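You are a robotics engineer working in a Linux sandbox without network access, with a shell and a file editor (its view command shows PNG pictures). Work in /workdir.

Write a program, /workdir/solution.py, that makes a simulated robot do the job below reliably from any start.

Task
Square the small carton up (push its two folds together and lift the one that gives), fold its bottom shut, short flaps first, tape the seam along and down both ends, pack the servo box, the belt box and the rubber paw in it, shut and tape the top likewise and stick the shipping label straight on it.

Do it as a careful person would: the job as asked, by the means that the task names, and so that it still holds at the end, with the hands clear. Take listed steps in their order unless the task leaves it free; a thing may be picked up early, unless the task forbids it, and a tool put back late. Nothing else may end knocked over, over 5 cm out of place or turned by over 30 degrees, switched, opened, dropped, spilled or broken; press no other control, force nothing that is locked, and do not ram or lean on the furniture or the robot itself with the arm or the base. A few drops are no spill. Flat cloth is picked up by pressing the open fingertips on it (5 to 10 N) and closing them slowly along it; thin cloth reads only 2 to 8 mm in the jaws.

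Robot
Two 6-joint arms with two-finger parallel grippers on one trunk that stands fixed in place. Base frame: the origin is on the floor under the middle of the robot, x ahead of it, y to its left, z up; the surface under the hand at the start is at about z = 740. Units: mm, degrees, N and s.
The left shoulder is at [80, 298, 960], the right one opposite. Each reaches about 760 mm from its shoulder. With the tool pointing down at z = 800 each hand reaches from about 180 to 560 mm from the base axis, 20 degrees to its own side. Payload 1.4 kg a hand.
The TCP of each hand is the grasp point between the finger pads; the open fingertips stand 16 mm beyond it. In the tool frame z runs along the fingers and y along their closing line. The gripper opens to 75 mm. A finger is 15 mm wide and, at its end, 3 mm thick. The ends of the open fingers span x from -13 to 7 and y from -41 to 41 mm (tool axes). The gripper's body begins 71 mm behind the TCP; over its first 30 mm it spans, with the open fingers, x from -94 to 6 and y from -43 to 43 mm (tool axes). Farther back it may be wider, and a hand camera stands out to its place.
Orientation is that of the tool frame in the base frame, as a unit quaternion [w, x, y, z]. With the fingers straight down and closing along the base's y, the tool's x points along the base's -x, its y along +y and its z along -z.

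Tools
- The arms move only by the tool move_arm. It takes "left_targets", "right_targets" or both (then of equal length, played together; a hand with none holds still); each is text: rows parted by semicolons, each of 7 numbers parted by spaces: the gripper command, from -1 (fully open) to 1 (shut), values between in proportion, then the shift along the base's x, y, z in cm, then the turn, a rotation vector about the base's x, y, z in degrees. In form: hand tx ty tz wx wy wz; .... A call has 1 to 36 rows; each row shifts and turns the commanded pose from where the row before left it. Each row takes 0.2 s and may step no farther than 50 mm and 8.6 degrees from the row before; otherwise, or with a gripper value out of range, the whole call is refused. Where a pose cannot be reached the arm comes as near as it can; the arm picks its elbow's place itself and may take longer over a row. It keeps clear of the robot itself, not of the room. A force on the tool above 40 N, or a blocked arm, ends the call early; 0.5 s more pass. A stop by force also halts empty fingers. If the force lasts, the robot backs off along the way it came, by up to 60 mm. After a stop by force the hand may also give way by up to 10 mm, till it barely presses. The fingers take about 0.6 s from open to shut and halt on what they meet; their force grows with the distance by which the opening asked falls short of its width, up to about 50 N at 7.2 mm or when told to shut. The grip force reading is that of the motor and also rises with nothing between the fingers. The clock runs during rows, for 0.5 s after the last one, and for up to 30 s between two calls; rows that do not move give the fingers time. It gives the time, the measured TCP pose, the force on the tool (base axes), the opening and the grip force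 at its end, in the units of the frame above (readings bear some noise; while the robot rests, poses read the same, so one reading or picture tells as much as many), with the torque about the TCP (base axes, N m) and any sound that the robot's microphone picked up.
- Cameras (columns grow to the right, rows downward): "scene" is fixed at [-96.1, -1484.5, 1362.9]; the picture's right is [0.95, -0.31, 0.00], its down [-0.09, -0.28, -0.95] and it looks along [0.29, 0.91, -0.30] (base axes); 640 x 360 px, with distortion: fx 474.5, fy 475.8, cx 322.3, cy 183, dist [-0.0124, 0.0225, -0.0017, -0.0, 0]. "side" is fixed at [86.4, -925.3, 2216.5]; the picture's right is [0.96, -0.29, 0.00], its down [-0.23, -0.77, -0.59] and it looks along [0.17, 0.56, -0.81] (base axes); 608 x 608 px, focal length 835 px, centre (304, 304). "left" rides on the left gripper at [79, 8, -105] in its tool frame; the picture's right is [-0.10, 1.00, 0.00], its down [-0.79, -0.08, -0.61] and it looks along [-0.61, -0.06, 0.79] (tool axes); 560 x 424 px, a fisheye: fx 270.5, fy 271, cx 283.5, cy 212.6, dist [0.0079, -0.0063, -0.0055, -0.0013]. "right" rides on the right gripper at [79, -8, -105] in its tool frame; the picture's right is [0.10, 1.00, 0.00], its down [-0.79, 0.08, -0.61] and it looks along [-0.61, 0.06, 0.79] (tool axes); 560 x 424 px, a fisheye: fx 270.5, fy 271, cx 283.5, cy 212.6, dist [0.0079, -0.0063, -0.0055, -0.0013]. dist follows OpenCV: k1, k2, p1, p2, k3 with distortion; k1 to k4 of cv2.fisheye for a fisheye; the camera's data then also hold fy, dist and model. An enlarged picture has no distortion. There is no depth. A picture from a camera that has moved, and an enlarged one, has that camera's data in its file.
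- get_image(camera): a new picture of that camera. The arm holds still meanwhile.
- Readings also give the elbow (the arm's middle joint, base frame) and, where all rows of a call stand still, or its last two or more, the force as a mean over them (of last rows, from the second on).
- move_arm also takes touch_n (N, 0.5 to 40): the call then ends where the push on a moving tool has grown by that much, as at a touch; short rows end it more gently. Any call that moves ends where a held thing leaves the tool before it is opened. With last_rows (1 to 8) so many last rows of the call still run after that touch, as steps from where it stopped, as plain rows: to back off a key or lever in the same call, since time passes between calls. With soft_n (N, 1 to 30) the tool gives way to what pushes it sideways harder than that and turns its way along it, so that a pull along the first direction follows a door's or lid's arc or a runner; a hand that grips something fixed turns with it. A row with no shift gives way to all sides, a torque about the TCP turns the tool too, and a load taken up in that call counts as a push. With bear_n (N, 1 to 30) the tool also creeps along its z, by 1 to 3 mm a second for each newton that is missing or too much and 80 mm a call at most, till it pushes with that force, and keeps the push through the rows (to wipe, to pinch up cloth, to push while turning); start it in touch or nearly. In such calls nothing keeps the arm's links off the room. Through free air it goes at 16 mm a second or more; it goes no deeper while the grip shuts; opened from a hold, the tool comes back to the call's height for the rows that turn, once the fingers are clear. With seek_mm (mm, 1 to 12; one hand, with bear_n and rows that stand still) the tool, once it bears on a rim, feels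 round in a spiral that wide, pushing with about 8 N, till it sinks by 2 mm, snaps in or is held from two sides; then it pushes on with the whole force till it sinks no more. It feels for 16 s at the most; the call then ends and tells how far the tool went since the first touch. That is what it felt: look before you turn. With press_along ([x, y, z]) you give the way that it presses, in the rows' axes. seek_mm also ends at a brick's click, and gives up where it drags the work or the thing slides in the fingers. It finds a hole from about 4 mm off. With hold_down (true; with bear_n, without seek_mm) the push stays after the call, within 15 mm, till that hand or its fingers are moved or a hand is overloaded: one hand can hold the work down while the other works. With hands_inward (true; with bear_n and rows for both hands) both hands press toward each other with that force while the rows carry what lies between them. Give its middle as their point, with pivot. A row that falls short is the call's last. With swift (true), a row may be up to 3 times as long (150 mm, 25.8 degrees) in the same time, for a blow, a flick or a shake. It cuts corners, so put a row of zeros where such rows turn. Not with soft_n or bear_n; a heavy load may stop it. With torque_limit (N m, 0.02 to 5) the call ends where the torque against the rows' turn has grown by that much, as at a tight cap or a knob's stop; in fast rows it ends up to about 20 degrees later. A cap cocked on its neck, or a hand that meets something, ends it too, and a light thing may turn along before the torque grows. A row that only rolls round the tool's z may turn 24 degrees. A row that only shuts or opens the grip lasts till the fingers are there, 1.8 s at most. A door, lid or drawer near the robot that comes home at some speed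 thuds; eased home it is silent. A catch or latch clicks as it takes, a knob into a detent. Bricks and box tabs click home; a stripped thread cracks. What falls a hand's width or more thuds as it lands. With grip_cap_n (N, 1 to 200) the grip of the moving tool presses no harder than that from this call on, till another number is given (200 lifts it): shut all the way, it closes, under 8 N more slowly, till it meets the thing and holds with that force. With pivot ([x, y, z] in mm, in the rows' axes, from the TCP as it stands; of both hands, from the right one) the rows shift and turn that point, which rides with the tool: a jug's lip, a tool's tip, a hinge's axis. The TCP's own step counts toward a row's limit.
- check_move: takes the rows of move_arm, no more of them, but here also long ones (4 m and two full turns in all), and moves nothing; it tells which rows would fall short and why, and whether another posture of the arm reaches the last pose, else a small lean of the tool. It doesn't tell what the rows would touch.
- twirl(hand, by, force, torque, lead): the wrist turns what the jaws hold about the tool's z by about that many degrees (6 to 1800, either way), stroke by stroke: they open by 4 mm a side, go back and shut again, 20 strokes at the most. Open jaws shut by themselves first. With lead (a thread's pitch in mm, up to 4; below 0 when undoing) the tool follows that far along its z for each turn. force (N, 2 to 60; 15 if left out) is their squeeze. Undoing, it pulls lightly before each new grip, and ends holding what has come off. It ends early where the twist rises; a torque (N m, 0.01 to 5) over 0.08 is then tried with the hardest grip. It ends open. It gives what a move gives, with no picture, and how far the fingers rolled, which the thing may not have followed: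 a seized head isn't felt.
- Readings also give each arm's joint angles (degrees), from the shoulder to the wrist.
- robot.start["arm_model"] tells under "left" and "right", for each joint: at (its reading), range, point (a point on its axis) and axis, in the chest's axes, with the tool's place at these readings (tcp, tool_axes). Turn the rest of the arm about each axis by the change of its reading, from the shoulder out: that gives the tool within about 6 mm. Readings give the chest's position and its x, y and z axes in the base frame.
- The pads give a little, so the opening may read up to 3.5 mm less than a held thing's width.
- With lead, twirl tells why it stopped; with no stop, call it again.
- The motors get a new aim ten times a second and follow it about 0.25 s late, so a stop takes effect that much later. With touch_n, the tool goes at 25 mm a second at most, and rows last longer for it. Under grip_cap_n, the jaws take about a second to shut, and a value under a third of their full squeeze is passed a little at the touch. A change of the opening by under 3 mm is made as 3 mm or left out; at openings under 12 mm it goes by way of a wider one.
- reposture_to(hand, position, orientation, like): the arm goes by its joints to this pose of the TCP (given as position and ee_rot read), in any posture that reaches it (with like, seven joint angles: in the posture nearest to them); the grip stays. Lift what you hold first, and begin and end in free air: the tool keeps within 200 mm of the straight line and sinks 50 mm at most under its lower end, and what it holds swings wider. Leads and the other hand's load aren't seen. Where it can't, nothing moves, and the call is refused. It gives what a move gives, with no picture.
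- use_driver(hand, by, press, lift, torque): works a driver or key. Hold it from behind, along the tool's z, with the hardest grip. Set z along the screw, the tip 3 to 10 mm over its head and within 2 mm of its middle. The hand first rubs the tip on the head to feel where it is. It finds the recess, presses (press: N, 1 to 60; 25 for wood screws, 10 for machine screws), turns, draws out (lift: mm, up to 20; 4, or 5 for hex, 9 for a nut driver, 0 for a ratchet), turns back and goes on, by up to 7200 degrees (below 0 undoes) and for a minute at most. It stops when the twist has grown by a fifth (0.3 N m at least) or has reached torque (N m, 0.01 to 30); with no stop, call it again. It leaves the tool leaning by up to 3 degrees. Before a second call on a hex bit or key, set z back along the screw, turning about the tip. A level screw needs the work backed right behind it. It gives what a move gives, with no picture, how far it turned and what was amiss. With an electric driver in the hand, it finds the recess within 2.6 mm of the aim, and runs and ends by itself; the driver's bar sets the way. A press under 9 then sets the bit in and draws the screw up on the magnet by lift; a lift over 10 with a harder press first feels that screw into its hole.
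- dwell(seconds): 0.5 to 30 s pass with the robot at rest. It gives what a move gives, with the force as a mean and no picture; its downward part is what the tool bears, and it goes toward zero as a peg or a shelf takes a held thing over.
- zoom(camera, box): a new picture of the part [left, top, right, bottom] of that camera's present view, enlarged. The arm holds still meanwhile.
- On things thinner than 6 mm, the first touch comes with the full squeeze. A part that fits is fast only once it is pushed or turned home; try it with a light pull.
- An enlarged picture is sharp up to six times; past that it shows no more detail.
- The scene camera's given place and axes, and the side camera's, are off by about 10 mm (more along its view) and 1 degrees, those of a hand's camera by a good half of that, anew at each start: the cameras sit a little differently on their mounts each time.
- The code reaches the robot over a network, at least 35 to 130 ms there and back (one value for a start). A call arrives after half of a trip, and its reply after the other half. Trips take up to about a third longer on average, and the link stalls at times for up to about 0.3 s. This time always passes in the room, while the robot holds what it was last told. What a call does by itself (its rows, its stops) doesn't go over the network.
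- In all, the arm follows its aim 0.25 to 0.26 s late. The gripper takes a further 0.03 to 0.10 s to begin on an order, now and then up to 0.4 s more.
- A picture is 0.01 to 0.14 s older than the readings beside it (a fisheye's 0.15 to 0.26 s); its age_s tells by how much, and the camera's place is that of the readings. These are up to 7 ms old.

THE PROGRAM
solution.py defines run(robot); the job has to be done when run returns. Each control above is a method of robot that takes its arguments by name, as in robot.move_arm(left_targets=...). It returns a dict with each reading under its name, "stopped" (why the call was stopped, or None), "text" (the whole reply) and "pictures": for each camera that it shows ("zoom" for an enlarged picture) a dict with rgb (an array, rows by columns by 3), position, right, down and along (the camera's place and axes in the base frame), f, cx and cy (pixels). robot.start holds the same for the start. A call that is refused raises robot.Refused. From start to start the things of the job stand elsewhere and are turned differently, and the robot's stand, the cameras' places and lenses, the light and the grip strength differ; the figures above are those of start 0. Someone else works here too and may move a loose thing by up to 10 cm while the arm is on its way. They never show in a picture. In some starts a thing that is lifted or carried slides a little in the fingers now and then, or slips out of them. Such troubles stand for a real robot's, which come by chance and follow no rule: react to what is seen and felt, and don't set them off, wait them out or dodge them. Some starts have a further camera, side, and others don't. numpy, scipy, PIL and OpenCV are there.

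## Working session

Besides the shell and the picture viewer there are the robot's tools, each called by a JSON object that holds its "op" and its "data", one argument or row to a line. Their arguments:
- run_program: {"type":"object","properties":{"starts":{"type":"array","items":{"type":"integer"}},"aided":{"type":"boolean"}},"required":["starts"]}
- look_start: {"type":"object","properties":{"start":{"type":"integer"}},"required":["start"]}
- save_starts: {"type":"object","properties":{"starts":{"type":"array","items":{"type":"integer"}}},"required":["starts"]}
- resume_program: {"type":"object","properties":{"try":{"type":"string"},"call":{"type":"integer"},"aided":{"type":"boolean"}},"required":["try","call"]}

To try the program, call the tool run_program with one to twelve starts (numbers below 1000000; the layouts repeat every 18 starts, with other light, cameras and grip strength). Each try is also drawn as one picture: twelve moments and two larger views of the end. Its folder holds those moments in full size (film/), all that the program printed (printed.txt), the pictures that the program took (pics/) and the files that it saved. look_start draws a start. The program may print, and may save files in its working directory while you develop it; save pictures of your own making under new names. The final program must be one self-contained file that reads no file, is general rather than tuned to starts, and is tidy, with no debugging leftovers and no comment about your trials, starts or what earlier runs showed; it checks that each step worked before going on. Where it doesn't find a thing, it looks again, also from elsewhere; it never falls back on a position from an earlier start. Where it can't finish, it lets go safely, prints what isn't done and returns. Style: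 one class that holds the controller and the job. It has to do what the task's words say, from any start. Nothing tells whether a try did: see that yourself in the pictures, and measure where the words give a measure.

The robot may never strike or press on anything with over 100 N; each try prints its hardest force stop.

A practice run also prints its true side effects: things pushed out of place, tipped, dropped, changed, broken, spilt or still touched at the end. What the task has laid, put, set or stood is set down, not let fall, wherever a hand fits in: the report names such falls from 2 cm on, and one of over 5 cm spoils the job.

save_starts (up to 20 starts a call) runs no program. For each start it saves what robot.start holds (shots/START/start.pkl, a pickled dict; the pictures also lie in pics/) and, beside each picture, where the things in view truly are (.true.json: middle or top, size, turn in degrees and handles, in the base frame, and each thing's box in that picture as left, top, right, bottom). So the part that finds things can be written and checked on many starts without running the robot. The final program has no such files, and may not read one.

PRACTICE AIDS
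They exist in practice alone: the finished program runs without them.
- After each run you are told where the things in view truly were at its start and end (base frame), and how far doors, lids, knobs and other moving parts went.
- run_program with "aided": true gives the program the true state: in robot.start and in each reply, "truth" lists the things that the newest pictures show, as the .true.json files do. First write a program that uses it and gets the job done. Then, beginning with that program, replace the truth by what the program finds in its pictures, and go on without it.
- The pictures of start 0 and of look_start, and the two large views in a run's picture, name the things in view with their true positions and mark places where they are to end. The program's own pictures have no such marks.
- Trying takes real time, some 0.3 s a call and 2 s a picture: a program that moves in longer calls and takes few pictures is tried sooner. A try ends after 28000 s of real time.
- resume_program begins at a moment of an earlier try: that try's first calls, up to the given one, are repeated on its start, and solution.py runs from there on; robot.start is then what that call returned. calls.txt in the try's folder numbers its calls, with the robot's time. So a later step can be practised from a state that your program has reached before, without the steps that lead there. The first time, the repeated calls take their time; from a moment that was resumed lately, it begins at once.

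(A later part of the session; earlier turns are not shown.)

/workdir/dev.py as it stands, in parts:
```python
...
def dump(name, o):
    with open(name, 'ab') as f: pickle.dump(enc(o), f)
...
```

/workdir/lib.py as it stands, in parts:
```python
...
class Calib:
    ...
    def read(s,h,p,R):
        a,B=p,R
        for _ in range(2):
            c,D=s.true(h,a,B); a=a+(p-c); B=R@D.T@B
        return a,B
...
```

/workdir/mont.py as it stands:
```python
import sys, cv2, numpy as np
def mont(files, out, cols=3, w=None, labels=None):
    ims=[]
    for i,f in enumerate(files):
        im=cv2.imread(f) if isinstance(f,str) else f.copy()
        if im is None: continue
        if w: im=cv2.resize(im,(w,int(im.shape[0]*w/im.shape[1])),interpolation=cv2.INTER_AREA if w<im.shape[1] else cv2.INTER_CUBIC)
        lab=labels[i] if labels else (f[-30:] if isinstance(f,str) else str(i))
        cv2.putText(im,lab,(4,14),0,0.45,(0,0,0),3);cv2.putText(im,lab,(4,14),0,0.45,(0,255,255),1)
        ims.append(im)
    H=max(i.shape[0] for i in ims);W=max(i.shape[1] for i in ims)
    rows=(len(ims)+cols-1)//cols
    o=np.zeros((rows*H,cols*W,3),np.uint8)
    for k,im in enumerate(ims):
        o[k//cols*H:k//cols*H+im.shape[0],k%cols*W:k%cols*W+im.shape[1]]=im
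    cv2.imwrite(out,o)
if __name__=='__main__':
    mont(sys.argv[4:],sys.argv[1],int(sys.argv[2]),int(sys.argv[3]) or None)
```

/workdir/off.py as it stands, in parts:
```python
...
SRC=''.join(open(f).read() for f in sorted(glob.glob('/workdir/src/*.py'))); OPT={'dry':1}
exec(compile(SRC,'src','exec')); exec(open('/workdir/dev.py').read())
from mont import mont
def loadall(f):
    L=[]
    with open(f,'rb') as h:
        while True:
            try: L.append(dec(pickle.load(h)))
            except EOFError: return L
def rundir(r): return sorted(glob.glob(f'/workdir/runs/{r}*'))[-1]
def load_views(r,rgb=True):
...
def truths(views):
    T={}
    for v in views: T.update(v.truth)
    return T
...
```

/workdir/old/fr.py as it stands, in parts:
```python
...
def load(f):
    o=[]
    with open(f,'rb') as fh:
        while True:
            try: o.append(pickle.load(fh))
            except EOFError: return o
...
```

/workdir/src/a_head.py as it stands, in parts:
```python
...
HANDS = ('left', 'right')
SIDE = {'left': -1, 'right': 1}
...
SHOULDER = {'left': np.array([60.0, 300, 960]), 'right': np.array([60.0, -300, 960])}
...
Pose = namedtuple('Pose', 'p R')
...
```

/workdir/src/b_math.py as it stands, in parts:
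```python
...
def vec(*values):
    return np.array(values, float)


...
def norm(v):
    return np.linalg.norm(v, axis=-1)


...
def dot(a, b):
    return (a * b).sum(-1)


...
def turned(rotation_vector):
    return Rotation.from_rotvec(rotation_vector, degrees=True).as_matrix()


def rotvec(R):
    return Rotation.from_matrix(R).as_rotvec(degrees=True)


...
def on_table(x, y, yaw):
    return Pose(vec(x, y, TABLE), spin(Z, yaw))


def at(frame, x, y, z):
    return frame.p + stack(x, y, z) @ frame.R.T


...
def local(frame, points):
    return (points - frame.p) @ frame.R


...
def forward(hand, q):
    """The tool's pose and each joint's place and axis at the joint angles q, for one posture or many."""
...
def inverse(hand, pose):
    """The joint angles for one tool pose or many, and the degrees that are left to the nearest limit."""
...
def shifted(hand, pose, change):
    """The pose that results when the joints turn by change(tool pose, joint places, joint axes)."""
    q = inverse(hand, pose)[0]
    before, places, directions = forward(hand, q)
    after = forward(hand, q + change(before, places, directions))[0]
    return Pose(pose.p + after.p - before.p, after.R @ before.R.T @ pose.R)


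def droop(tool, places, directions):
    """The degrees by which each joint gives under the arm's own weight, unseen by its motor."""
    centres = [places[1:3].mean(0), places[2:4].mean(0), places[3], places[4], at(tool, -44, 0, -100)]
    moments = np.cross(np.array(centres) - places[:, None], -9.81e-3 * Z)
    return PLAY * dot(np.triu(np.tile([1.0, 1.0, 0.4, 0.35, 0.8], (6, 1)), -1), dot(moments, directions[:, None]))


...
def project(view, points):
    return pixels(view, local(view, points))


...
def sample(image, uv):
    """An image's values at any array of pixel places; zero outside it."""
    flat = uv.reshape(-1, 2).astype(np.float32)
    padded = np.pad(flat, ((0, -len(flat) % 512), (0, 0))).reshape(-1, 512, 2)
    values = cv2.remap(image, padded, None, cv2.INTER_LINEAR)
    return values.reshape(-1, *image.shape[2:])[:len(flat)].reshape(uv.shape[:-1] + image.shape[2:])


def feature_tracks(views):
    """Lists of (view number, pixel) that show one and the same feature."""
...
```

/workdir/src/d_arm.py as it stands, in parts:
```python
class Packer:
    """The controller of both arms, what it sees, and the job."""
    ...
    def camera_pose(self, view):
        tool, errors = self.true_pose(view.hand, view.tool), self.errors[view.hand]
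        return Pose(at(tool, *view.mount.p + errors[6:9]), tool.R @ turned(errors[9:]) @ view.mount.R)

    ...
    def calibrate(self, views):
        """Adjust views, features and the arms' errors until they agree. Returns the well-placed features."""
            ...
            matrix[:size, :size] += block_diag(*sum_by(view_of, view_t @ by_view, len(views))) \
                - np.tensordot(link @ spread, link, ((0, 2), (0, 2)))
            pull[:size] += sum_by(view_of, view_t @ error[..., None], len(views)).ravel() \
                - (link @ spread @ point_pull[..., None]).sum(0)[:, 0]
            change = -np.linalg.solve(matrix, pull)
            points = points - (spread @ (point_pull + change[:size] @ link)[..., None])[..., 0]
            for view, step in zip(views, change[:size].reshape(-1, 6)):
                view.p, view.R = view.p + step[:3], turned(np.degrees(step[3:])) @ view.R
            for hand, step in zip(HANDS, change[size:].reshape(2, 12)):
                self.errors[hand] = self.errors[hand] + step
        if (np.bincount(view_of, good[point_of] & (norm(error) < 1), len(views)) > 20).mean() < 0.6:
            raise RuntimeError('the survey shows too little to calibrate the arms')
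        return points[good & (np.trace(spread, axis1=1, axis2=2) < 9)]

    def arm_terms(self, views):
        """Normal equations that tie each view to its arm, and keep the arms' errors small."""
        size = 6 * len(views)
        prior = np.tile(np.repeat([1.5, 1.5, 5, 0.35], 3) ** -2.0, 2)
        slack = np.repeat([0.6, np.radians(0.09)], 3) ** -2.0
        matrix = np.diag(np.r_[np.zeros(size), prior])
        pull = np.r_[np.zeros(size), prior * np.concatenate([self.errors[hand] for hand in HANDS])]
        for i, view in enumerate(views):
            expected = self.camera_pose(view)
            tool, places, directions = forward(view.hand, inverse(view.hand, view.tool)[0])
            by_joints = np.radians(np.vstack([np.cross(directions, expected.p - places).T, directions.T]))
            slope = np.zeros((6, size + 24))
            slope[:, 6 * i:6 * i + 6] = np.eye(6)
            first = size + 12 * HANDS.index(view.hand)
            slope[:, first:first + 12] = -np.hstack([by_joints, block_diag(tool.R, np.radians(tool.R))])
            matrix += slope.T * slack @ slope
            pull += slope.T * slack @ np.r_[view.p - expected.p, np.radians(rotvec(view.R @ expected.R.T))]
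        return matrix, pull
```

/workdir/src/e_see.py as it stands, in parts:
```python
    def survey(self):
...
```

View /workdir/v/a.png

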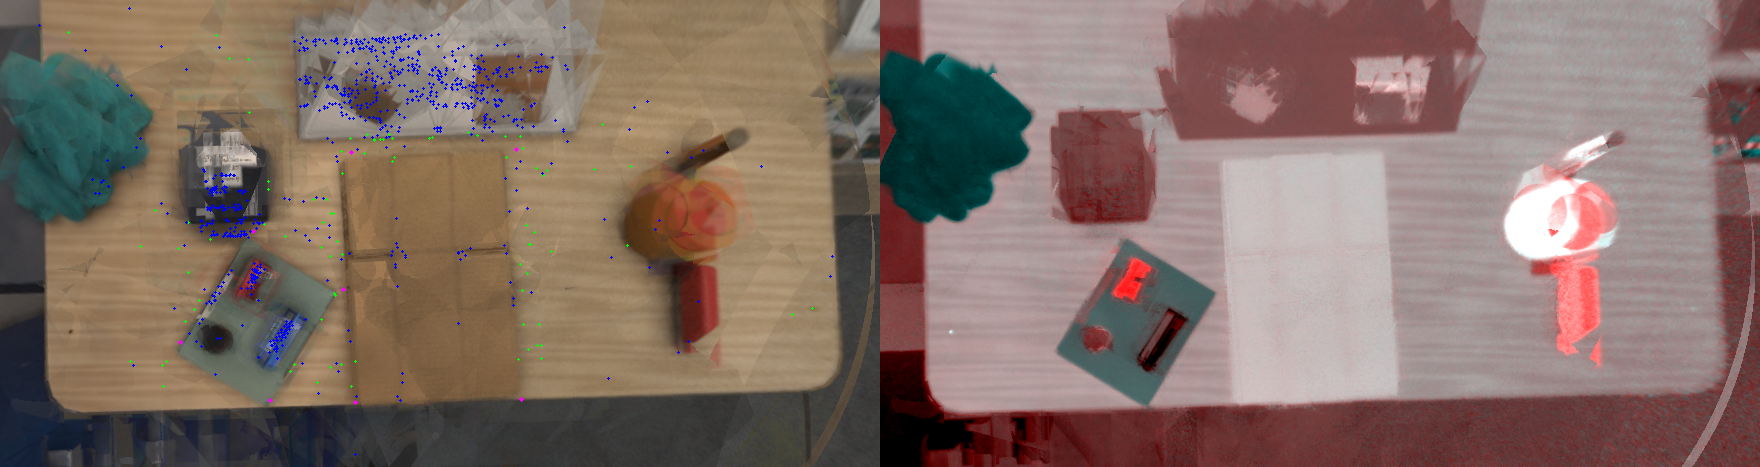

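```bash
cd /workdir; cat > /tmp/t.py <<'E'
exec(open('/workdir/off.py').read())
V=load_views('057'); T=truths(V); t=T['red tape gun']; G=on_table(*t['centre'][:2],t['yaw'])
xs=np.arange(-170,170,0.5); ys=np.arange(85,-80,-0.5); out=[]
for n,z in ((23,58),(29,58),(23,44),(29,44),(31,58),(31,44)):
    v=[v for v in V if v.n==n][0]; P=at(G,xs[None,:],ys[:,None],z); im=sample(v.rgb,project(v,P))[:,:,::-1].copy()
    for x in range(-160,170,20): cv2.line(im,((x+170)*2,0),((x+170)*2,330),(255,255,255) if x else (255,0,0),1) if x%40==0 else 0
    for y in range(-80,81,40): cv2.line(im,(0,(85-y)*2),(680,(85-y)*2),(255,255,255) if y else (255,0,0),1)
    out.append(im); print(n,local(G,v.p))
mont(out,'/workdir/v/a.png',2,0,['23 z58','29 z58','23 z44','29 z44','31 z58','31 z44'])
E
python3 /tmp/t.py
```

```text
23 [-75.8  36.7 341.4]
29 [ 18.3 293.6 295.6]
23 [-75.8  36.7 341.4]
29 [ 18.3 293.6 295.6]
31 [-322.8  239.5  257.1]
31 [-322.8  239.5  257.1]
```

View /workdir/v/a.png

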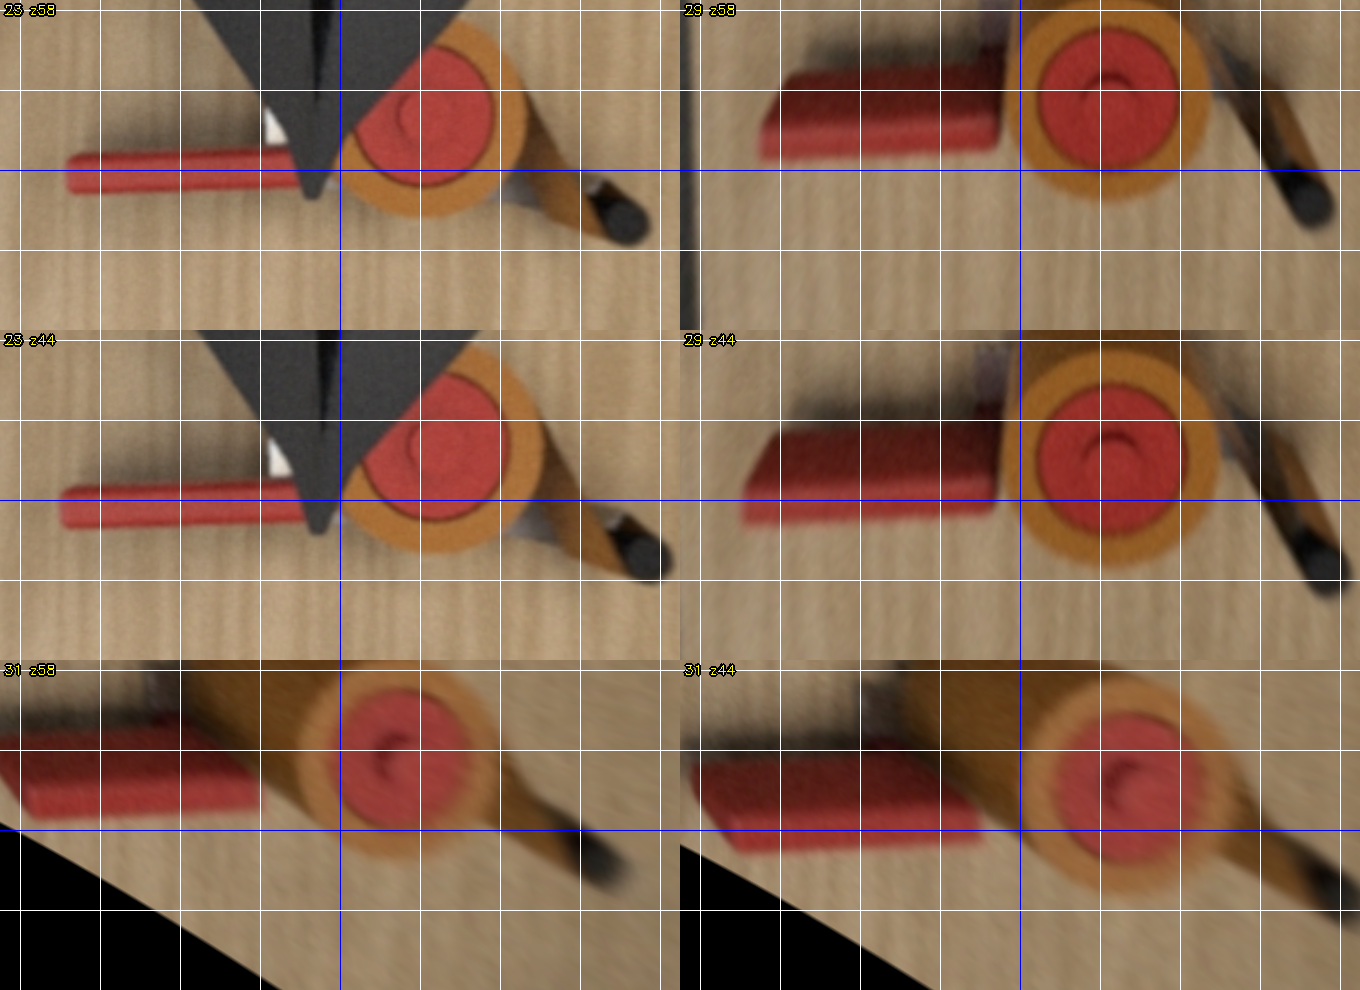

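```bash
cd /workdir; cat > /tmp/t.py <<'E'
exec(open('/workdir/off.py').read())
V=load_views('057'); S=loadall(rundir('057')+'/survey.pk')[0]
P=Packer.__new__(Packer); P.errors=S['errors']
for v in V:
    e=P.camera_pose(v); print(v.hand,v.p-e.p,(rotvec(v.R@e.R.T)*10),inverse(v.hand,v.tool)[0],v.mount.p)
P.errors={h:np.zeros(12) for h in HANDS}
for v in V: v.p,v.R=P.camera_pose(v)
T=feature_tracks(V); pickle.dump(T,open('/tmp/tr.pk','wb')); C=np.zeros((18,18),int)
for t in T:
    for i,_ in t:
        for j,_ in t: C[i,j]+=1
print(C)
E
python3 /tmp/t.py; grep -h '"position"' runs/057_start2/pics/000_left.json | cut -c1-300; python3 - <<'E'
import pickle
for s in (0,2,4,11):
    o=pickle.load(open(f'/workdir/shots/{s}/start.pkl','rb')); print(o['chest position'],o['chest axes'],[o['arm_model'][h]['point'][0] for h in ('left','right')],[o['arm_model'][h]['axis'][0] for h in ('left','right')])
E
```

```text
left [-0.1 -0.1 -0.3] [ 0.1 -0.6 -0.1] [ -0.2  18.7 105.6  49.4 130.6 -83.6] [  80.2    7.2 -105.6]
left [-0.2  1.5  0.2] [-0.4  0.8  1. ] [ 26.9  15.6 118.9   1.2  99.4 -85.8] [  79.2    8.2 -105.9]
left [-0.6 -0.4 -0. ] [ 0.4  0.2 -1.3] [ 24.1  41.   61.1  76.3  78.3 -92.7] [  78.9    7.  -105.7]
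left [ 0.4  0.5 -0.3] [ 0.3 -0.4  1.5] [  30.8   40.6   88.8   76.1  143.4 -100.7] [  79.3    6.6 -105.3]
left [ 0.7 -0.7 -0.1] [-0.7 -0.3  1.2] [ 62.   14.7 130.8  62.5 143.    2.7] [  79.9    8.  -105.7]
left [-0.2 -0.8  0.5] [ 1.5 -1.2 -0.2] [ 51.1  30.8  78.   72.2  93.  102.6] [  79.6    8.5 -105.7]
left [-0.2  0.8 -0. ] [ 0.2  0.3 -1.2] [19.2 26.7 92.7 52.3 53.4 77.1] [  80.2    7.8 -105.6]
left [-0.2  0.1 -0.3] [ 0.  -1.2 -1.4] [ -5.8  17.1 106.7  55.6  49.3  77.7] [  79.7    8.4 -106.1]
left [ 0.5 -0.2 -0.1] [-0.9  0.8 -1.6] [-30.9  10.8 139.3 -13.9  43.2 100.3] [  79.7    7.6 -105.8]
right [ 0.4 -0.3 -0.2] [ 0.4  0.4 -1.4] [ -0.3  18.5 105.5  49.5 130.2 -83.9] [  77.5   -6.9 -105.6]
right [ 0.2 -1.3  1. ] [ 0.1 -0.2 -1.2] [ 27.   15.6 118.9   1.2  99.5 -85.9] [  77.5   -7.4 -104.6]
right [-0.7 -0.2  0. ] [-0.2  0.9  0.9] [ 24.3  41.1  60.8  76.6  78.5 -92.6] [  77.9   -8.2 -103.5]
right [-0.6 -0.1 -0.5] [ 0.3 -0.5 -0.4] [  30.9   40.3   88.3   76.3  143.5 -100.7] [  78.    -9.2 -105.6]
right [0.2 0.4 0.1] [ 1.4 -0.4  0.2] [ 61.9  14.4 130.9  62.3 143.4   2.7] [  78.    -7.1 -105.6]
right [ 0.3 -0.  -0. ] [0.5 0.2 1.6] [ 51.4  30.3  78.6  72.1  93.4 103. ] [  80.8   -7.5 -104. ]
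right [ 0.1  0.1 -0.1] [0.  1.1 0.2] [19.1 26.4 93.4 51.8 53.4 77.1] [  80.    -7.3 -103.2]
right [ 0.5  0.2 -0.2] [-0.6  0.1  1.2] [ -5.9  16.8 106.7  55.8  49.6  77.9] [  80.1   -8.6 -103.2]
right [-0.4  0.2 -0.1] [-0.4  0.3  1. ] [-30.8  10.4 140.  -14.9  43.7 100.8] [  80.    -9.1 -104.3]
[[ 36   1   0   1   0   0   0  21  19   0   0   0   0   0   0   1   0   1]
 [  1 465 153 131  80 101 118 107  43  13  89  28   2  54  92  79  67  24]
 [  0 153 273  57  10  43  70  78  28  17  33  16  13  12  41  33  39  24]
 [  1 131  57 185   2   1   0  16  42   0   1   2   0   0   7  15   1   0]
 [  0  80  10   2 179  81  53  42  16   4  65  18   0  55  65  49  38   8]
 [  0 101  43   1  81 308 150 101   2  23 117  33   7  76  91 109  96  40]
 [  0 118  70   0  53 150 385 152  14  32 112  29  25  71  75 102 127  63]
 [ 21 107  78  16  42 101 152 299  36  21  62  30   6  33  62  57  72  33]
 [ 19  43  28  42  16   2  14  36 140   0   0   1   0   0  16   9   2   0]
 [  0  13  17   0   4  23  32  21   0  97  18   0  16  23   1   1  27  43]
 [  0  89  33   1  65 117 112  62   0  18 299  37  16  80  82  97 109  50]
 [  0  28  16   2  18  33  29  30   1   0  37  87   2   4  26  32  25   5]
 [  0   2  13   0   0   7  25   6   0  16  16   2  82  18   0   0  14  16]
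 [  0  54  12   0  55  76  71  33   0  23  80   4  18 216  64  52  78  50]
 [  0  92  41   7  65  91  75  62  16   1  82  26   0  64 244 113  46   1]
 [  1  79  33  15  49 109 102  57   9   1  97  32   0  52 113 284  80   4]
 [  0  67  39   1  38  96 127  72   2  27 109  25  14  78  46  80 272  75]
 [  1  24  24   0   8  40  63  33   0  43  50   5  16  50   1   4  75 175]]
{"position": [162.6, 492.1, 1114.5], "right": [0.0947, 0.9954, 0.0096], "down": [0.7877, -0.0808, 0.6108], "along": [0.6087, -0.0503, -0.7917], "f": 270.5, "cx": 283.5, "cy": 212.6, "fy": 271.0, "dist": [0.0079, -0.0063, -0.0055, -0.0013], "model": "fisheye", "age_s": 0.191}
[-0.1, -0.0, 959.9] [[1.0, 0.0, 0.0], [0.0, 1.0, 0.0], [0.0, 0.0, 1.0]] [[60.0, 300.0, -40.9], [60.0, -300.0, -40.9]] [[0.0, 0.0, -1.0], [0.0, 0.0, 1.0]]
[0.0, 0.0, 960.0] [[1.0, 0.0004, 0.0], [-0.0004, 1.0, 0.0], [0.0, 0.0, 1.0]] [[60.0, 300.0, -40.9], [60.0, -300.0, -40.9]] [[0.0, 0.0, -1.0], [0.0, 0.0, 1.0]]
[-0.0, 0.2, 960.0] [[1.0, 0.0004, 0.0], [-0.0004, 1.0, 0.0], [0.0, 0.0, 1.0]] [[60.0, 300.0, -40.9], [60.0, -300.0, -40.9]] [[0.0, 0.0, -1.0], [0.0, 0.0, 1.0]]
[0.1, 0.1, 960.0] [[1.0, 0.0, 0.0], [0.0, 1.0, 0.0], [0.0, 0.0, 1.0]] [[60.0, 300.0, -40.9], [60.0, -300.0, -40.9]] [[0.0, 0.0, -1.0], [0.0, 0.0, 1.0]]
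```

```bash
cd /workdir; cat > /tmp/t.py <<'E'
exec(open('/workdir/off.py').read())
for k in (0,3,7,12):
    o=pickle.load(open(f'/workdir/runs/008_start0/right{k:02d}.pkl','rb')); r=o['read']; w,x,y,z=r['right_ee_rot']; print(local(Pose(vec(*r['right_position']),Rotation.from_quat([x,y,z,w]).as_matrix()),o['pic']['position']))
V=load_views('057'); T0=pickle.load(open('/tmp/tr.pk','rb')); feature_tracks=lambda v:T0
P=Packer.__new__(Packer)
def go(e0):
    P.errors={h:np.zeros(12) for h in HANDS}
    for h in HANDS: P.errors[h][0]=e0*SIDE[h]
    for v in V: v.p,v.R=P.camera_pose(v)
    pts=P.calibrate(V); print({h:e.round(2).tolist() for h,e in P.errors.items()},len(pts))
    d=np.array([np.r_[v.p-P.camera_pose(v).p,rotvec(v.R@P.camera_pose(v).R.T)*10] for v in V]); print(d.std(0)); return pts
go(0); go(-1); pts=go(3)
sol=np.linalg.solve
def spy(a,b):
    global last
    if a.shape==(132,132): last=a
    return sol(a,b)
np.linalg.solve=spy; go(0); print(np.sqrt(np.diag(np.linalg.inv(last)))[108:].round(2).tolist())
# true boxes
for v in V:
    for n in ('shipping label',):
        if n in v.truth:
            t=v.truth[n]; F=on_table(*t['centre'][:2],t['yaw']); uv=project(v,at(F,vec(-38,38,38,-38),vec(-57,-57,57,57),75)); print(v.n,v.hand,np.r_[uv.min(0),uv.max(0)]-t['box'] if 'box' in t else t.keys())
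E
python3 /tmp/t.py
```

```text
[  78.1   -7.8 -103.9]
[  78.4   -7.9 -103.7]
[  79.4   -9.1 -104. ]
[  79.6   -8.8 -103.9]
{'left': [-1.89, -0.17, 0.31, 1.26, -0.84, 1.15, 0.74, -0.45, -3.49, -0.08, 0.0, -0.06], 'right': [2.0, -0.76, 0.49, -2.95, 0.38, 0.77, -0.48, 7.39, -6.59, 0.09, 0.2, -0.07]} 984
[0.4 0.6 0.3 0.6 0.7 1.1]
{'left': [-1.89, -0.17, 0.31, 1.26, -0.84, 1.15, 0.74, -0.45, -3.49, -0.08, 0.0, -0.06], 'right': [2.0, -0.76, 0.49, -2.95, 0.38, 0.77, -0.48, 7.39, -6.59, 0.09, 0.2, -0.07]} 984
[0.4 0.6 0.3 0.6 0.7 1.1]
{'left': [-1.89, -0.17, 0.31, 1.26, -0.84, 1.15, 0.74, -0.45, -3.49, -0.08, 0.0, -0.06], 'right': [2.0, -0.76, 0.49, -2.95, 0.38, 0.77, -0.48, 7.39, -6.59, 0.09, 0.2, -0.07]} 984
[0.4 0.6 0.3 0.6 0.7 1.1]
{'left': [-1.89, -0.17, 0.31, 1.26, -0.84, 1.15, 0.74, -0.45, -3.49, -0.08, 0.0, -0.06], 'right': [2.0, -0.76, 0.49, -2.95, 0.38, 0.77, -0.48, 7.39, -6.59, 0.09, 0.2, -0.07]} 984
[0.4 0.6 0.3 0.6 0.7 1.1]
[0.07, 0.11, 0.17, 0.13, 0.05, 0.34, 0.33, 0.76, 0.41, 0.04, 0.04, 0.33, 0.07, 0.1, 0.16, 0.13, 0.05, 0.34, 0.34, 0.75, 0.44, 0.04, 0.04, 0.33]
4 left dict_keys(['name', 'centre', 'size', 'yaw', 'tilt', 'foot_top_z'])
6 left dict_keys(['name', 'centre', 'size', 'yaw', 'tilt', 'foot_top_z'])
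8 left dict_keys(['name', 'centre', 'size', 'yaw', 'tilt', 'foot_top_z'])
10 left dict_keys(['name', 'centre', 'size', 'yaw', 'tilt', 'foot_top_z'])
12 left dict_keys(['name', 'centre', 'size', 'yaw', 'tilt', 'foot_top_z'])
14 left dict_keys(['name', 'centre', 'size', 'yaw', 'tilt', 'foot_top_z'])
16 left dict_keys(['name', 'centre', 'size', 'yaw', 'tilt', 'foot_top_z'])
18 left dict_keys(['name', 'centre', 'size', 'yaw', 'tilt', 'foot_top_z'])
20 left dict_keys(['name', 'centre', 'size', 'yaw', 'tilt', 'foot_top_z'])
23 right dict_keys(['name', 'centre', 'size', 'yaw', 'tilt', 'foot_top_z'])
25 right dict_keys(['name', 'centre', 'size', 'yaw', 'tilt', 'foot_top_z'])
27 right dict_keys(['name', 'centre', 'size', 'yaw', 'tilt', 'foot_top_z'])
29 right dict_keys(['name', 'centre', 'size', 'yaw', 'tilt', 'foot_top_z'])
31 right dict_keys(['name', 'centre', 'size', 'yaw', 'tilt', 'foot_top_z'])
33 right dict_keys(['name', 'centre', 'size', 'yaw', 'tilt', 'foot_top_z'])
35 right dict_keys(['name', 'centre', 'size', 'yaw', 'tilt', 'foot_top_z'])
37 right dict_keys(['name', 'centre', 'size', 'yaw', 'tilt', 'foot_top_z'])
39 right dict_keys(['name', 'centre', 'size', 'yaw', 'tilt', 'foot_top_z'])
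```

```bash
cd /workdir; cat > /tmp/t.py <<'E'
exec(open('/workdir/off.py').read())
from scipy.optimize import least_squares
np.set_printoptions(precision=2)
V=load_views('057'); C={c['n']:c for c in loadall(rundir('057')+'/calls.pk')}
for v in V:
    q=np.array(C[v.n-1]['reply'][v.hand+'_joint angles'])[[0,1,3,4,5,6]]; F=forward(v.hand,q)[0]
    cam=Pose(at(v.tool,*v.mount.p),v.tool.R@v.mount.R); v.cam=cam; v.q=q
    print(v.hand,'tcp-fk',v.tool.p-F.p,rotvec(v.tool.R@F.R.T),'cam in fk',local(F,cam.p),rotvec(F.R.T@cam.R@V[0 if v.hand=='left' else 9].mount.R.T))
E
python3 /tmp/t.py
```

```text
left tcp-fk [-0.08 -0.17 -0.33] [-0.04  0.06  0.07] cam in fk [  79.91    7.24 -105.44] [ 0.1  -0.02 -0.02]
left tcp-fk [-0.41 -0.17 -0.67] [0.05 0.19 0.01] cam in fk [  78.92    7.84 -105.69] [ 0.14 -0.02  0.05]
left tcp-fk [-0.01 -0.24  0.26] [ 0.01 -0.06 -0.1 ] cam in fk [  78.54    7.2  -105.93] [-0.01  0.01  0.12]
left tcp-fk [-0.04  0.1  -0.13] [-0.05  0.02  0.08] cam in fk [  79.36    6.54 -104.99] [ 0.04 -0.   -0.03]
left tcp-fk [-0.02  0.12  0.22] [ 0.08 -0.04 -0.05] cam in fk [  80.08    8.05 -105.82] [ 0.04 -0.02 -0.01]
left tcp-fk [-0.18 -0.17 -0.18] [-0.01  0.07 -0.04] cam in fk [  79.77    8.52 -105.64] [0.18 0.13 0.09]
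left tcp-fk [ 0.04  0.32 -0.29] [-0.06 -0.03  0.03] cam in fk [  79.76    8.13 -105.64] [0.16 0.16 0.01]
left tcp-fk [-0.22 -0.17 -0.18] [-0.04  0.14  0.  ] cam in fk [  79.65    8.32 -105.91] [ 0.11  0.17 -0.07]
left tcp-fk [-0.11 -0.06 -0.12] [ 0.07  0.   -0.07] cam in fk [  79.67    7.76 -105.83] [ 0.08  0.14 -0.02]
right tcp-fk [-0.01 -0.02 -0.3 ] [0.07 0.01 0.03] cam in fk [  77.46   -6.9  -105.28] [-0.   -0.08 -0.02]
right tcp-fk [ 0.04 -0.33 -0.1 ] [ 0.   -0.01  0.02] cam in fk [  77.81   -7.29 -104.51] [ 0.02 -0.12 -0.11]
right tcp-fk [-0.21  0.01 -0.26] [-0.07 -0.01  0.07] cam in fk [  77.77   -8.14 -103.32] [-0.07 -0.05 -0.08]
right tcp-fk [-0.24 -0.36 -0.13] [-0.07 -0.03 -0.03] cam in fk [  77.77   -8.99 -105.38] [-0.17 -0.08 -0.1 ]
right tcp-fk [-0.05 -0.08 -0.06] [-0.08 -0.02 -0.01] cam in fk [  77.92   -7.01 -105.67] [ 0.06 -0.18 -0.09]
right tcp-fk [ 0.09 -0.04  0.15] [ 0.01 -0.   -0.02] cam in fk [  80.73   -7.44 -104.1 ] [-0.02 -0.25 -0.06]
right tcp-fk [ 0.16 -0.17 -0.27] [-0.01 -0.06 -0.04] cam in fk [  79.72   -7.4  -103.03] [-0.   -0.28 -0.02]
right tcp-fk [ 0.1  -0.14  0.1 ] [0.01 0.05 0.  ] cam in fk [  80.01   -8.37 -103.34] [-0.1  -0.24 -0.03]
right tcp-fk [-0.07  0.16  0.1 ] [-0.05 -0.06  0.01] cam in fk [  80.12   -9.31 -104.31] [-0.08 -0.16 -0.16]
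```

```bash
cd /workdir; cat > /tmp/t.py <<'E'
exec(open('/workdir/off.py').read().replace("exec(compile(SRC","SRC=SRC.replace('np.repeat([0.6, np.radians(0.09)], 3)','np.repeat(SL, 3)'); exec(compile(SRC"))
from scipy.optimize import least_squares
np.set_printoptions(precision=2)
V=load_views('057'); T0=pickle.load(open('/tmp/tr.pk','rb')); feature_tracks=lambda v:T0
P=Packer.__new__(Packer); P.errors={h:np.zeros(12) for h in HANDS}; SL=[4,np.radians(0.6)]
for v in V: v.p,v.R=P.camera_pose(v)
P.calibrate(V); V=V[1:]
M={h:Pose(np.mean([v.mount.p for v in V if v.hand==h],0),[v.mount.R for v in V if v.hand==h][0]) for h in HANDS}
def res(x,const,base,links=0):
    r=[]
    for v in V:
        e=x[:18] if v.hand=='left' else x[18:36]; m=M[v.hand] if const else v.mount
        t=shifted(v.hand,v.tool,lambda *a:e[:6]+droop(*a)*x[43]); p=at(t,*m.p+e[6:9])+e[12:15]; R=t.R@turned(e[9:12])@m.R
        B=turned(e[15:18]); p=SHOULDER[v.hand]+B@(p-SHOULDER[v.hand]); R=B@R
        G=turned(x[39:42]); r.append(np.r_[(G@(v.p-vec(400,0,740))*(1+x[42]/100)+vec(400,0,740)+x[36:39]-p)/0.6,rotvec(G@v.R@R.T)/0.09])
    pr=np.tile(np.r_[np.repeat([1.5,1.5,5,0.35],3),[base[0]]*3,[base[1]]*2,1e-3],2)
    return np.r_[np.ravel(r),x[:36]/pr,x[38]/1,x[39:41]/0.2,(x[43]-1)/0.5]
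for const in (0,1):
  for base in ((1e-3,1e-3),(6,1e-3),(6,0.5)):
    o=least_squares(res,np.r_[np.zeros(43),1],args=(const,base)); r=o.fun[:6*len(V)].reshape(-1,6)
    print(const,base,round(2*o.cost,1),r.std(0)*np.repeat([0.6,0.09],3),'\n   ',o.x[:18],'\n   ',o.x[18:36],o.x[36:])
E
python3 /tmp/t.py
```

```text
0 (0.001, 0.001) 1678.5 [2.84 1.47 2.84 0.21 0.55 0.15] 
    [-1.72  0.12 -0.41  1.57 -0.88  1.03  0.49 -0.58 -3.71 -0.16  0.1  -0.06  0.    0.   -0.   -0.   -0.    0.  ] 
    [ 1.98 -0.59  0.18 -2.81  0.52  0.87 -0.74  6.52 -8.87 -0.17  0.37 -0.   -0.   -0.    0.    0.    0.    0.  ] [-0.3   0.07  0.57 -0.06 -0.06 -0.02  0.03  1.23]
0 (6, 0.001) 1647.7 [2.72 1.42 2.95 0.21 0.55 0.15] 
    [-1.03  0.13 -0.84  1.97 -0.93  1.12  1.5  -0.45 -4.55 -0.14  0.1  -0.05  3.73  1.73 -2.27 -0.   -0.    0.  ] 
    [ 1.41 -0.04  0.04 -3.19  0.59  0.88 -0.17  6.54 -8.72 -0.19  0.37  0.01 -3.73 -1.73  3.54  0.    0.    0.  ] [ 0.69 -3.85 -0.04 -0.13 -0.07 -0.63  0.53  1.19]
0 (6, 0.5) 1607.6 [2.71 1.38 2.97 0.17 0.54 0.15] 
    [-1.1   0.36 -0.8   1.99 -0.95  1.06  1.47 -0.52 -4.45 -0.13  0.05 -0.05  3.87  1.59 -1.64  0.01 -0.29  0.  ] 
    [ 1.44 -0.18 -0.03 -3.25  0.67  0.87 -0.14  6.55 -8.65 -0.18  0.4   0.   -3.9  -1.59  3.71  0.13  0.3   0.  ] [ 0.52 -2.95 -0.06  0.01 -0.02 -0.6   0.54  1.24]
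1 (0.001, 0.001) 1615.3 [2.69 1.47 2.83 0.22 0.54 0.14] 
    [-1.67  0.18 -0.62  1.72 -0.89  1.12  0.57 -0.44 -3.02  0.    0.16 -0.06  0.    0.   -0.   -0.   -0.    0.  ] 
    [ 1.99 -0.37  0.15 -2.97  0.57  0.86 -0.18  6.61 -9.27 -0.22  0.19 -0.02 -0.   -0.    0.    0.    0.    0.  ] [ 0.73 -0.66  0.04 -0.02 -0.06 -0.02  0.22  1.16]
1 (6, 0.001) 1600.4 [2.61 1.44 2.9  0.22 0.54 0.13] 
    [-0.99  0.26 -0.92  1.93 -0.92  1.17  1.28 -0.36 -3.55  0.02  0.16 -0.06  3.64  1.33 -0.64 -0.   -0.    0.  ] 
    [ 1.39  0.03  0.02 -3.21  0.61  0.87  0.29  6.61 -9.21 -0.23  0.19 -0.02 -3.64 -1.33  2.76  0.    0.    0.  ] [ 1.49 -4.6  -0.06 -0.06 -0.07 -0.65  0.61  1.13]
1 (6, 0.5) 1547.5 [2.61 1.39 2.92 0.18 0.53 0.14] 
    [-1.06  0.53 -0.86  1.95 -0.94  1.1   1.25 -0.44 -3.43  0.02  0.1  -0.05  3.81  1.16 -0.36 -0.07 -0.35  0.  ] 
    [ 1.43 -0.13 -0.05 -3.28  0.69  0.87  0.33  6.62 -9.13 -0.22  0.23 -0.02 -3.83 -1.16  3.25  0.08  0.33  0.  ] [ 1.36 -3.85 -0.08  0.02 -0.02 -0.62  0.61  1.19]
```

```bash
cd /workdir; cat > /tmp/t.py <<'E'
import sys
src=open('/workdir/off.py').read().replace("exec(compile(SRC","SRC=patch(SRC); exec(compile(SRC")
def patch(S):
    for a,b in (('np.repeat([0.6, np.radians(0.09)], 3)','np.repeat(SL, 3)'),('[1.5, 1.5, 5, 0.35]','[1.5, 1.5, 5, 0.35, BASE]'),('size + 24','size + 30'),('size + 12 *','size + 15 *'),
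      ('first + 12] = -np.hstack([by_joints, block_diag(tool.R, np.radians(tool.R))])','first + 15] = -np.hstack([by_joints, block_diag(tool.R, np.radians(tool.R)), np.eye(6)[:, :3]])'),
      ('errors[6:9]), tool.R @ turned(errors[9:])','errors[6:9]) + errors[12:], tool.R @ turned(errors[9:12])'),('reshape(2, 12)','reshape(2, 15)'),
      ("        if (np.bincount(view_of, good","        self.cost=(good[point_of]*np.log1p(dot(error,error))).sum()/0.16; self.level=level,on_top.sum(); self.med=np.median(norm(error)); self.sd=np.sqrt(np.diag(np.linalg.inv(matrix)))[size:]\n        if (np.bincount(view_of, good")):
        assert a in S,a; S=S.replace(a,b)
    return S
exec(src)
np.set_printoptions(precision=2)
V=load_views('057'); T0=pickle.load(open('/tmp/tr.pk','rb')); feature_tracks=lambda v:T0
P=Packer.__new__(Packer); SL=[0.6,np.radians(0.09)]
M={h:Pose(np.mean([v.mount.p for v in V if v.hand==h],0),[v.mount.R for v in V if v.hand==h][0]) for h in HANDS}
for const in (0,1):
  for BASE in (1e-2,6):
    P.errors={h:np.zeros(15) for h in HANDS}
    for v in V:
        if const: v.mount=M[v.hand]
        v.p,v.R=P.camera_pose(v)
    P.calibrate(V); d=np.array([np.r_[(v.p-P.camera_pose(v).p)/0.6,rotvec(v.R@P.camera_pose(v).R.T)/0.09] for v in V])
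    print(const,BASE,'img',round(P.cost),P.med,P.level,'slack',round((d**2).sum()),d.std(0)*np.repeat([0.6,0.09],3)); [print('    ',e) for e in P.errors.values()]
print(P.sd)
E
python3 /tmp/t.py
```

```text
0 0.01 img 7455 0.24001233820771634 (np.float64(741.25), np.int64(45)) slack 77 [0.39 0.6  0.33 0.06 0.07 0.11]
     [-1.89 -0.17  0.31  1.26 -0.84  1.15  0.74 -0.45 -3.49 -0.08  0.   -0.06  0.    0.   -0.  ]
     [ 2.   -0.76  0.49 -2.95  0.38  0.77 -0.48  7.39 -6.59  0.09  0.2  -0.07 -0.   -0.    0.  ]
0 6 img 7484 0.23840778296034498 (np.float64(739.75), np.int64(45)) slack 73 [0.33 0.6  0.35 0.06 0.06 0.11]
     [-1.13 -0.14  0.08  1.43 -0.85  1.14  1.23 -0.48 -3.78 -0.07  0.01 -0.1   3.93  1.19 -0.6 ]
     [ 1.35 -0.52  0.32 -3.04  0.39  0.81 -0.06  7.39 -6.6   0.08  0.2  -0.08 -3.79 -1.22  1.42]
1 0.01 img 7451 0.23832236218264077 (np.float64(739.75), np.int64(48)) slack 81 [0.35 0.64 0.37 0.07 0.08 0.1 ]
     [-1.85 -0.22  0.11  1.46 -0.86  1.12  0.66 -0.51 -2.8   0.02  0.06 -0.11  0.    0.    0.  ]
     [ 2.06 -0.59  0.38 -3.02  0.42  0.77  0.02  7.49 -6.98  0.05  0.03 -0.09 -0.   -0.    0.  ]
1 6 img 7482 0.23712571088401582 (np.float64(738.5), np.int64(48)) slack 77 [0.32 0.63 0.36 0.07 0.08 0.1 ]
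     [-1.09 -0.03  0.01  1.35 -0.85  1.13  0.99 -0.46 -2.77  0.03  0.06 -0.11  3.88  0.93  1.49]
     [ 1.37 -0.39  0.24 -3.09  0.42  0.8   0.37  7.5  -7.    0.04  0.03 -0.09 -3.75 -0.93  1.36]
[0.22 0.17 0.2  0.21 0.05 0.34 0.38 0.77 0.45 0.04 0.04 0.34 1.55 2.15 1.33 0.22 0.17 0.2  0.21 0.05 0.34 0.4  0.76 0.48 0.05 0.04 0.34 1.95 2.2  1.35]
```

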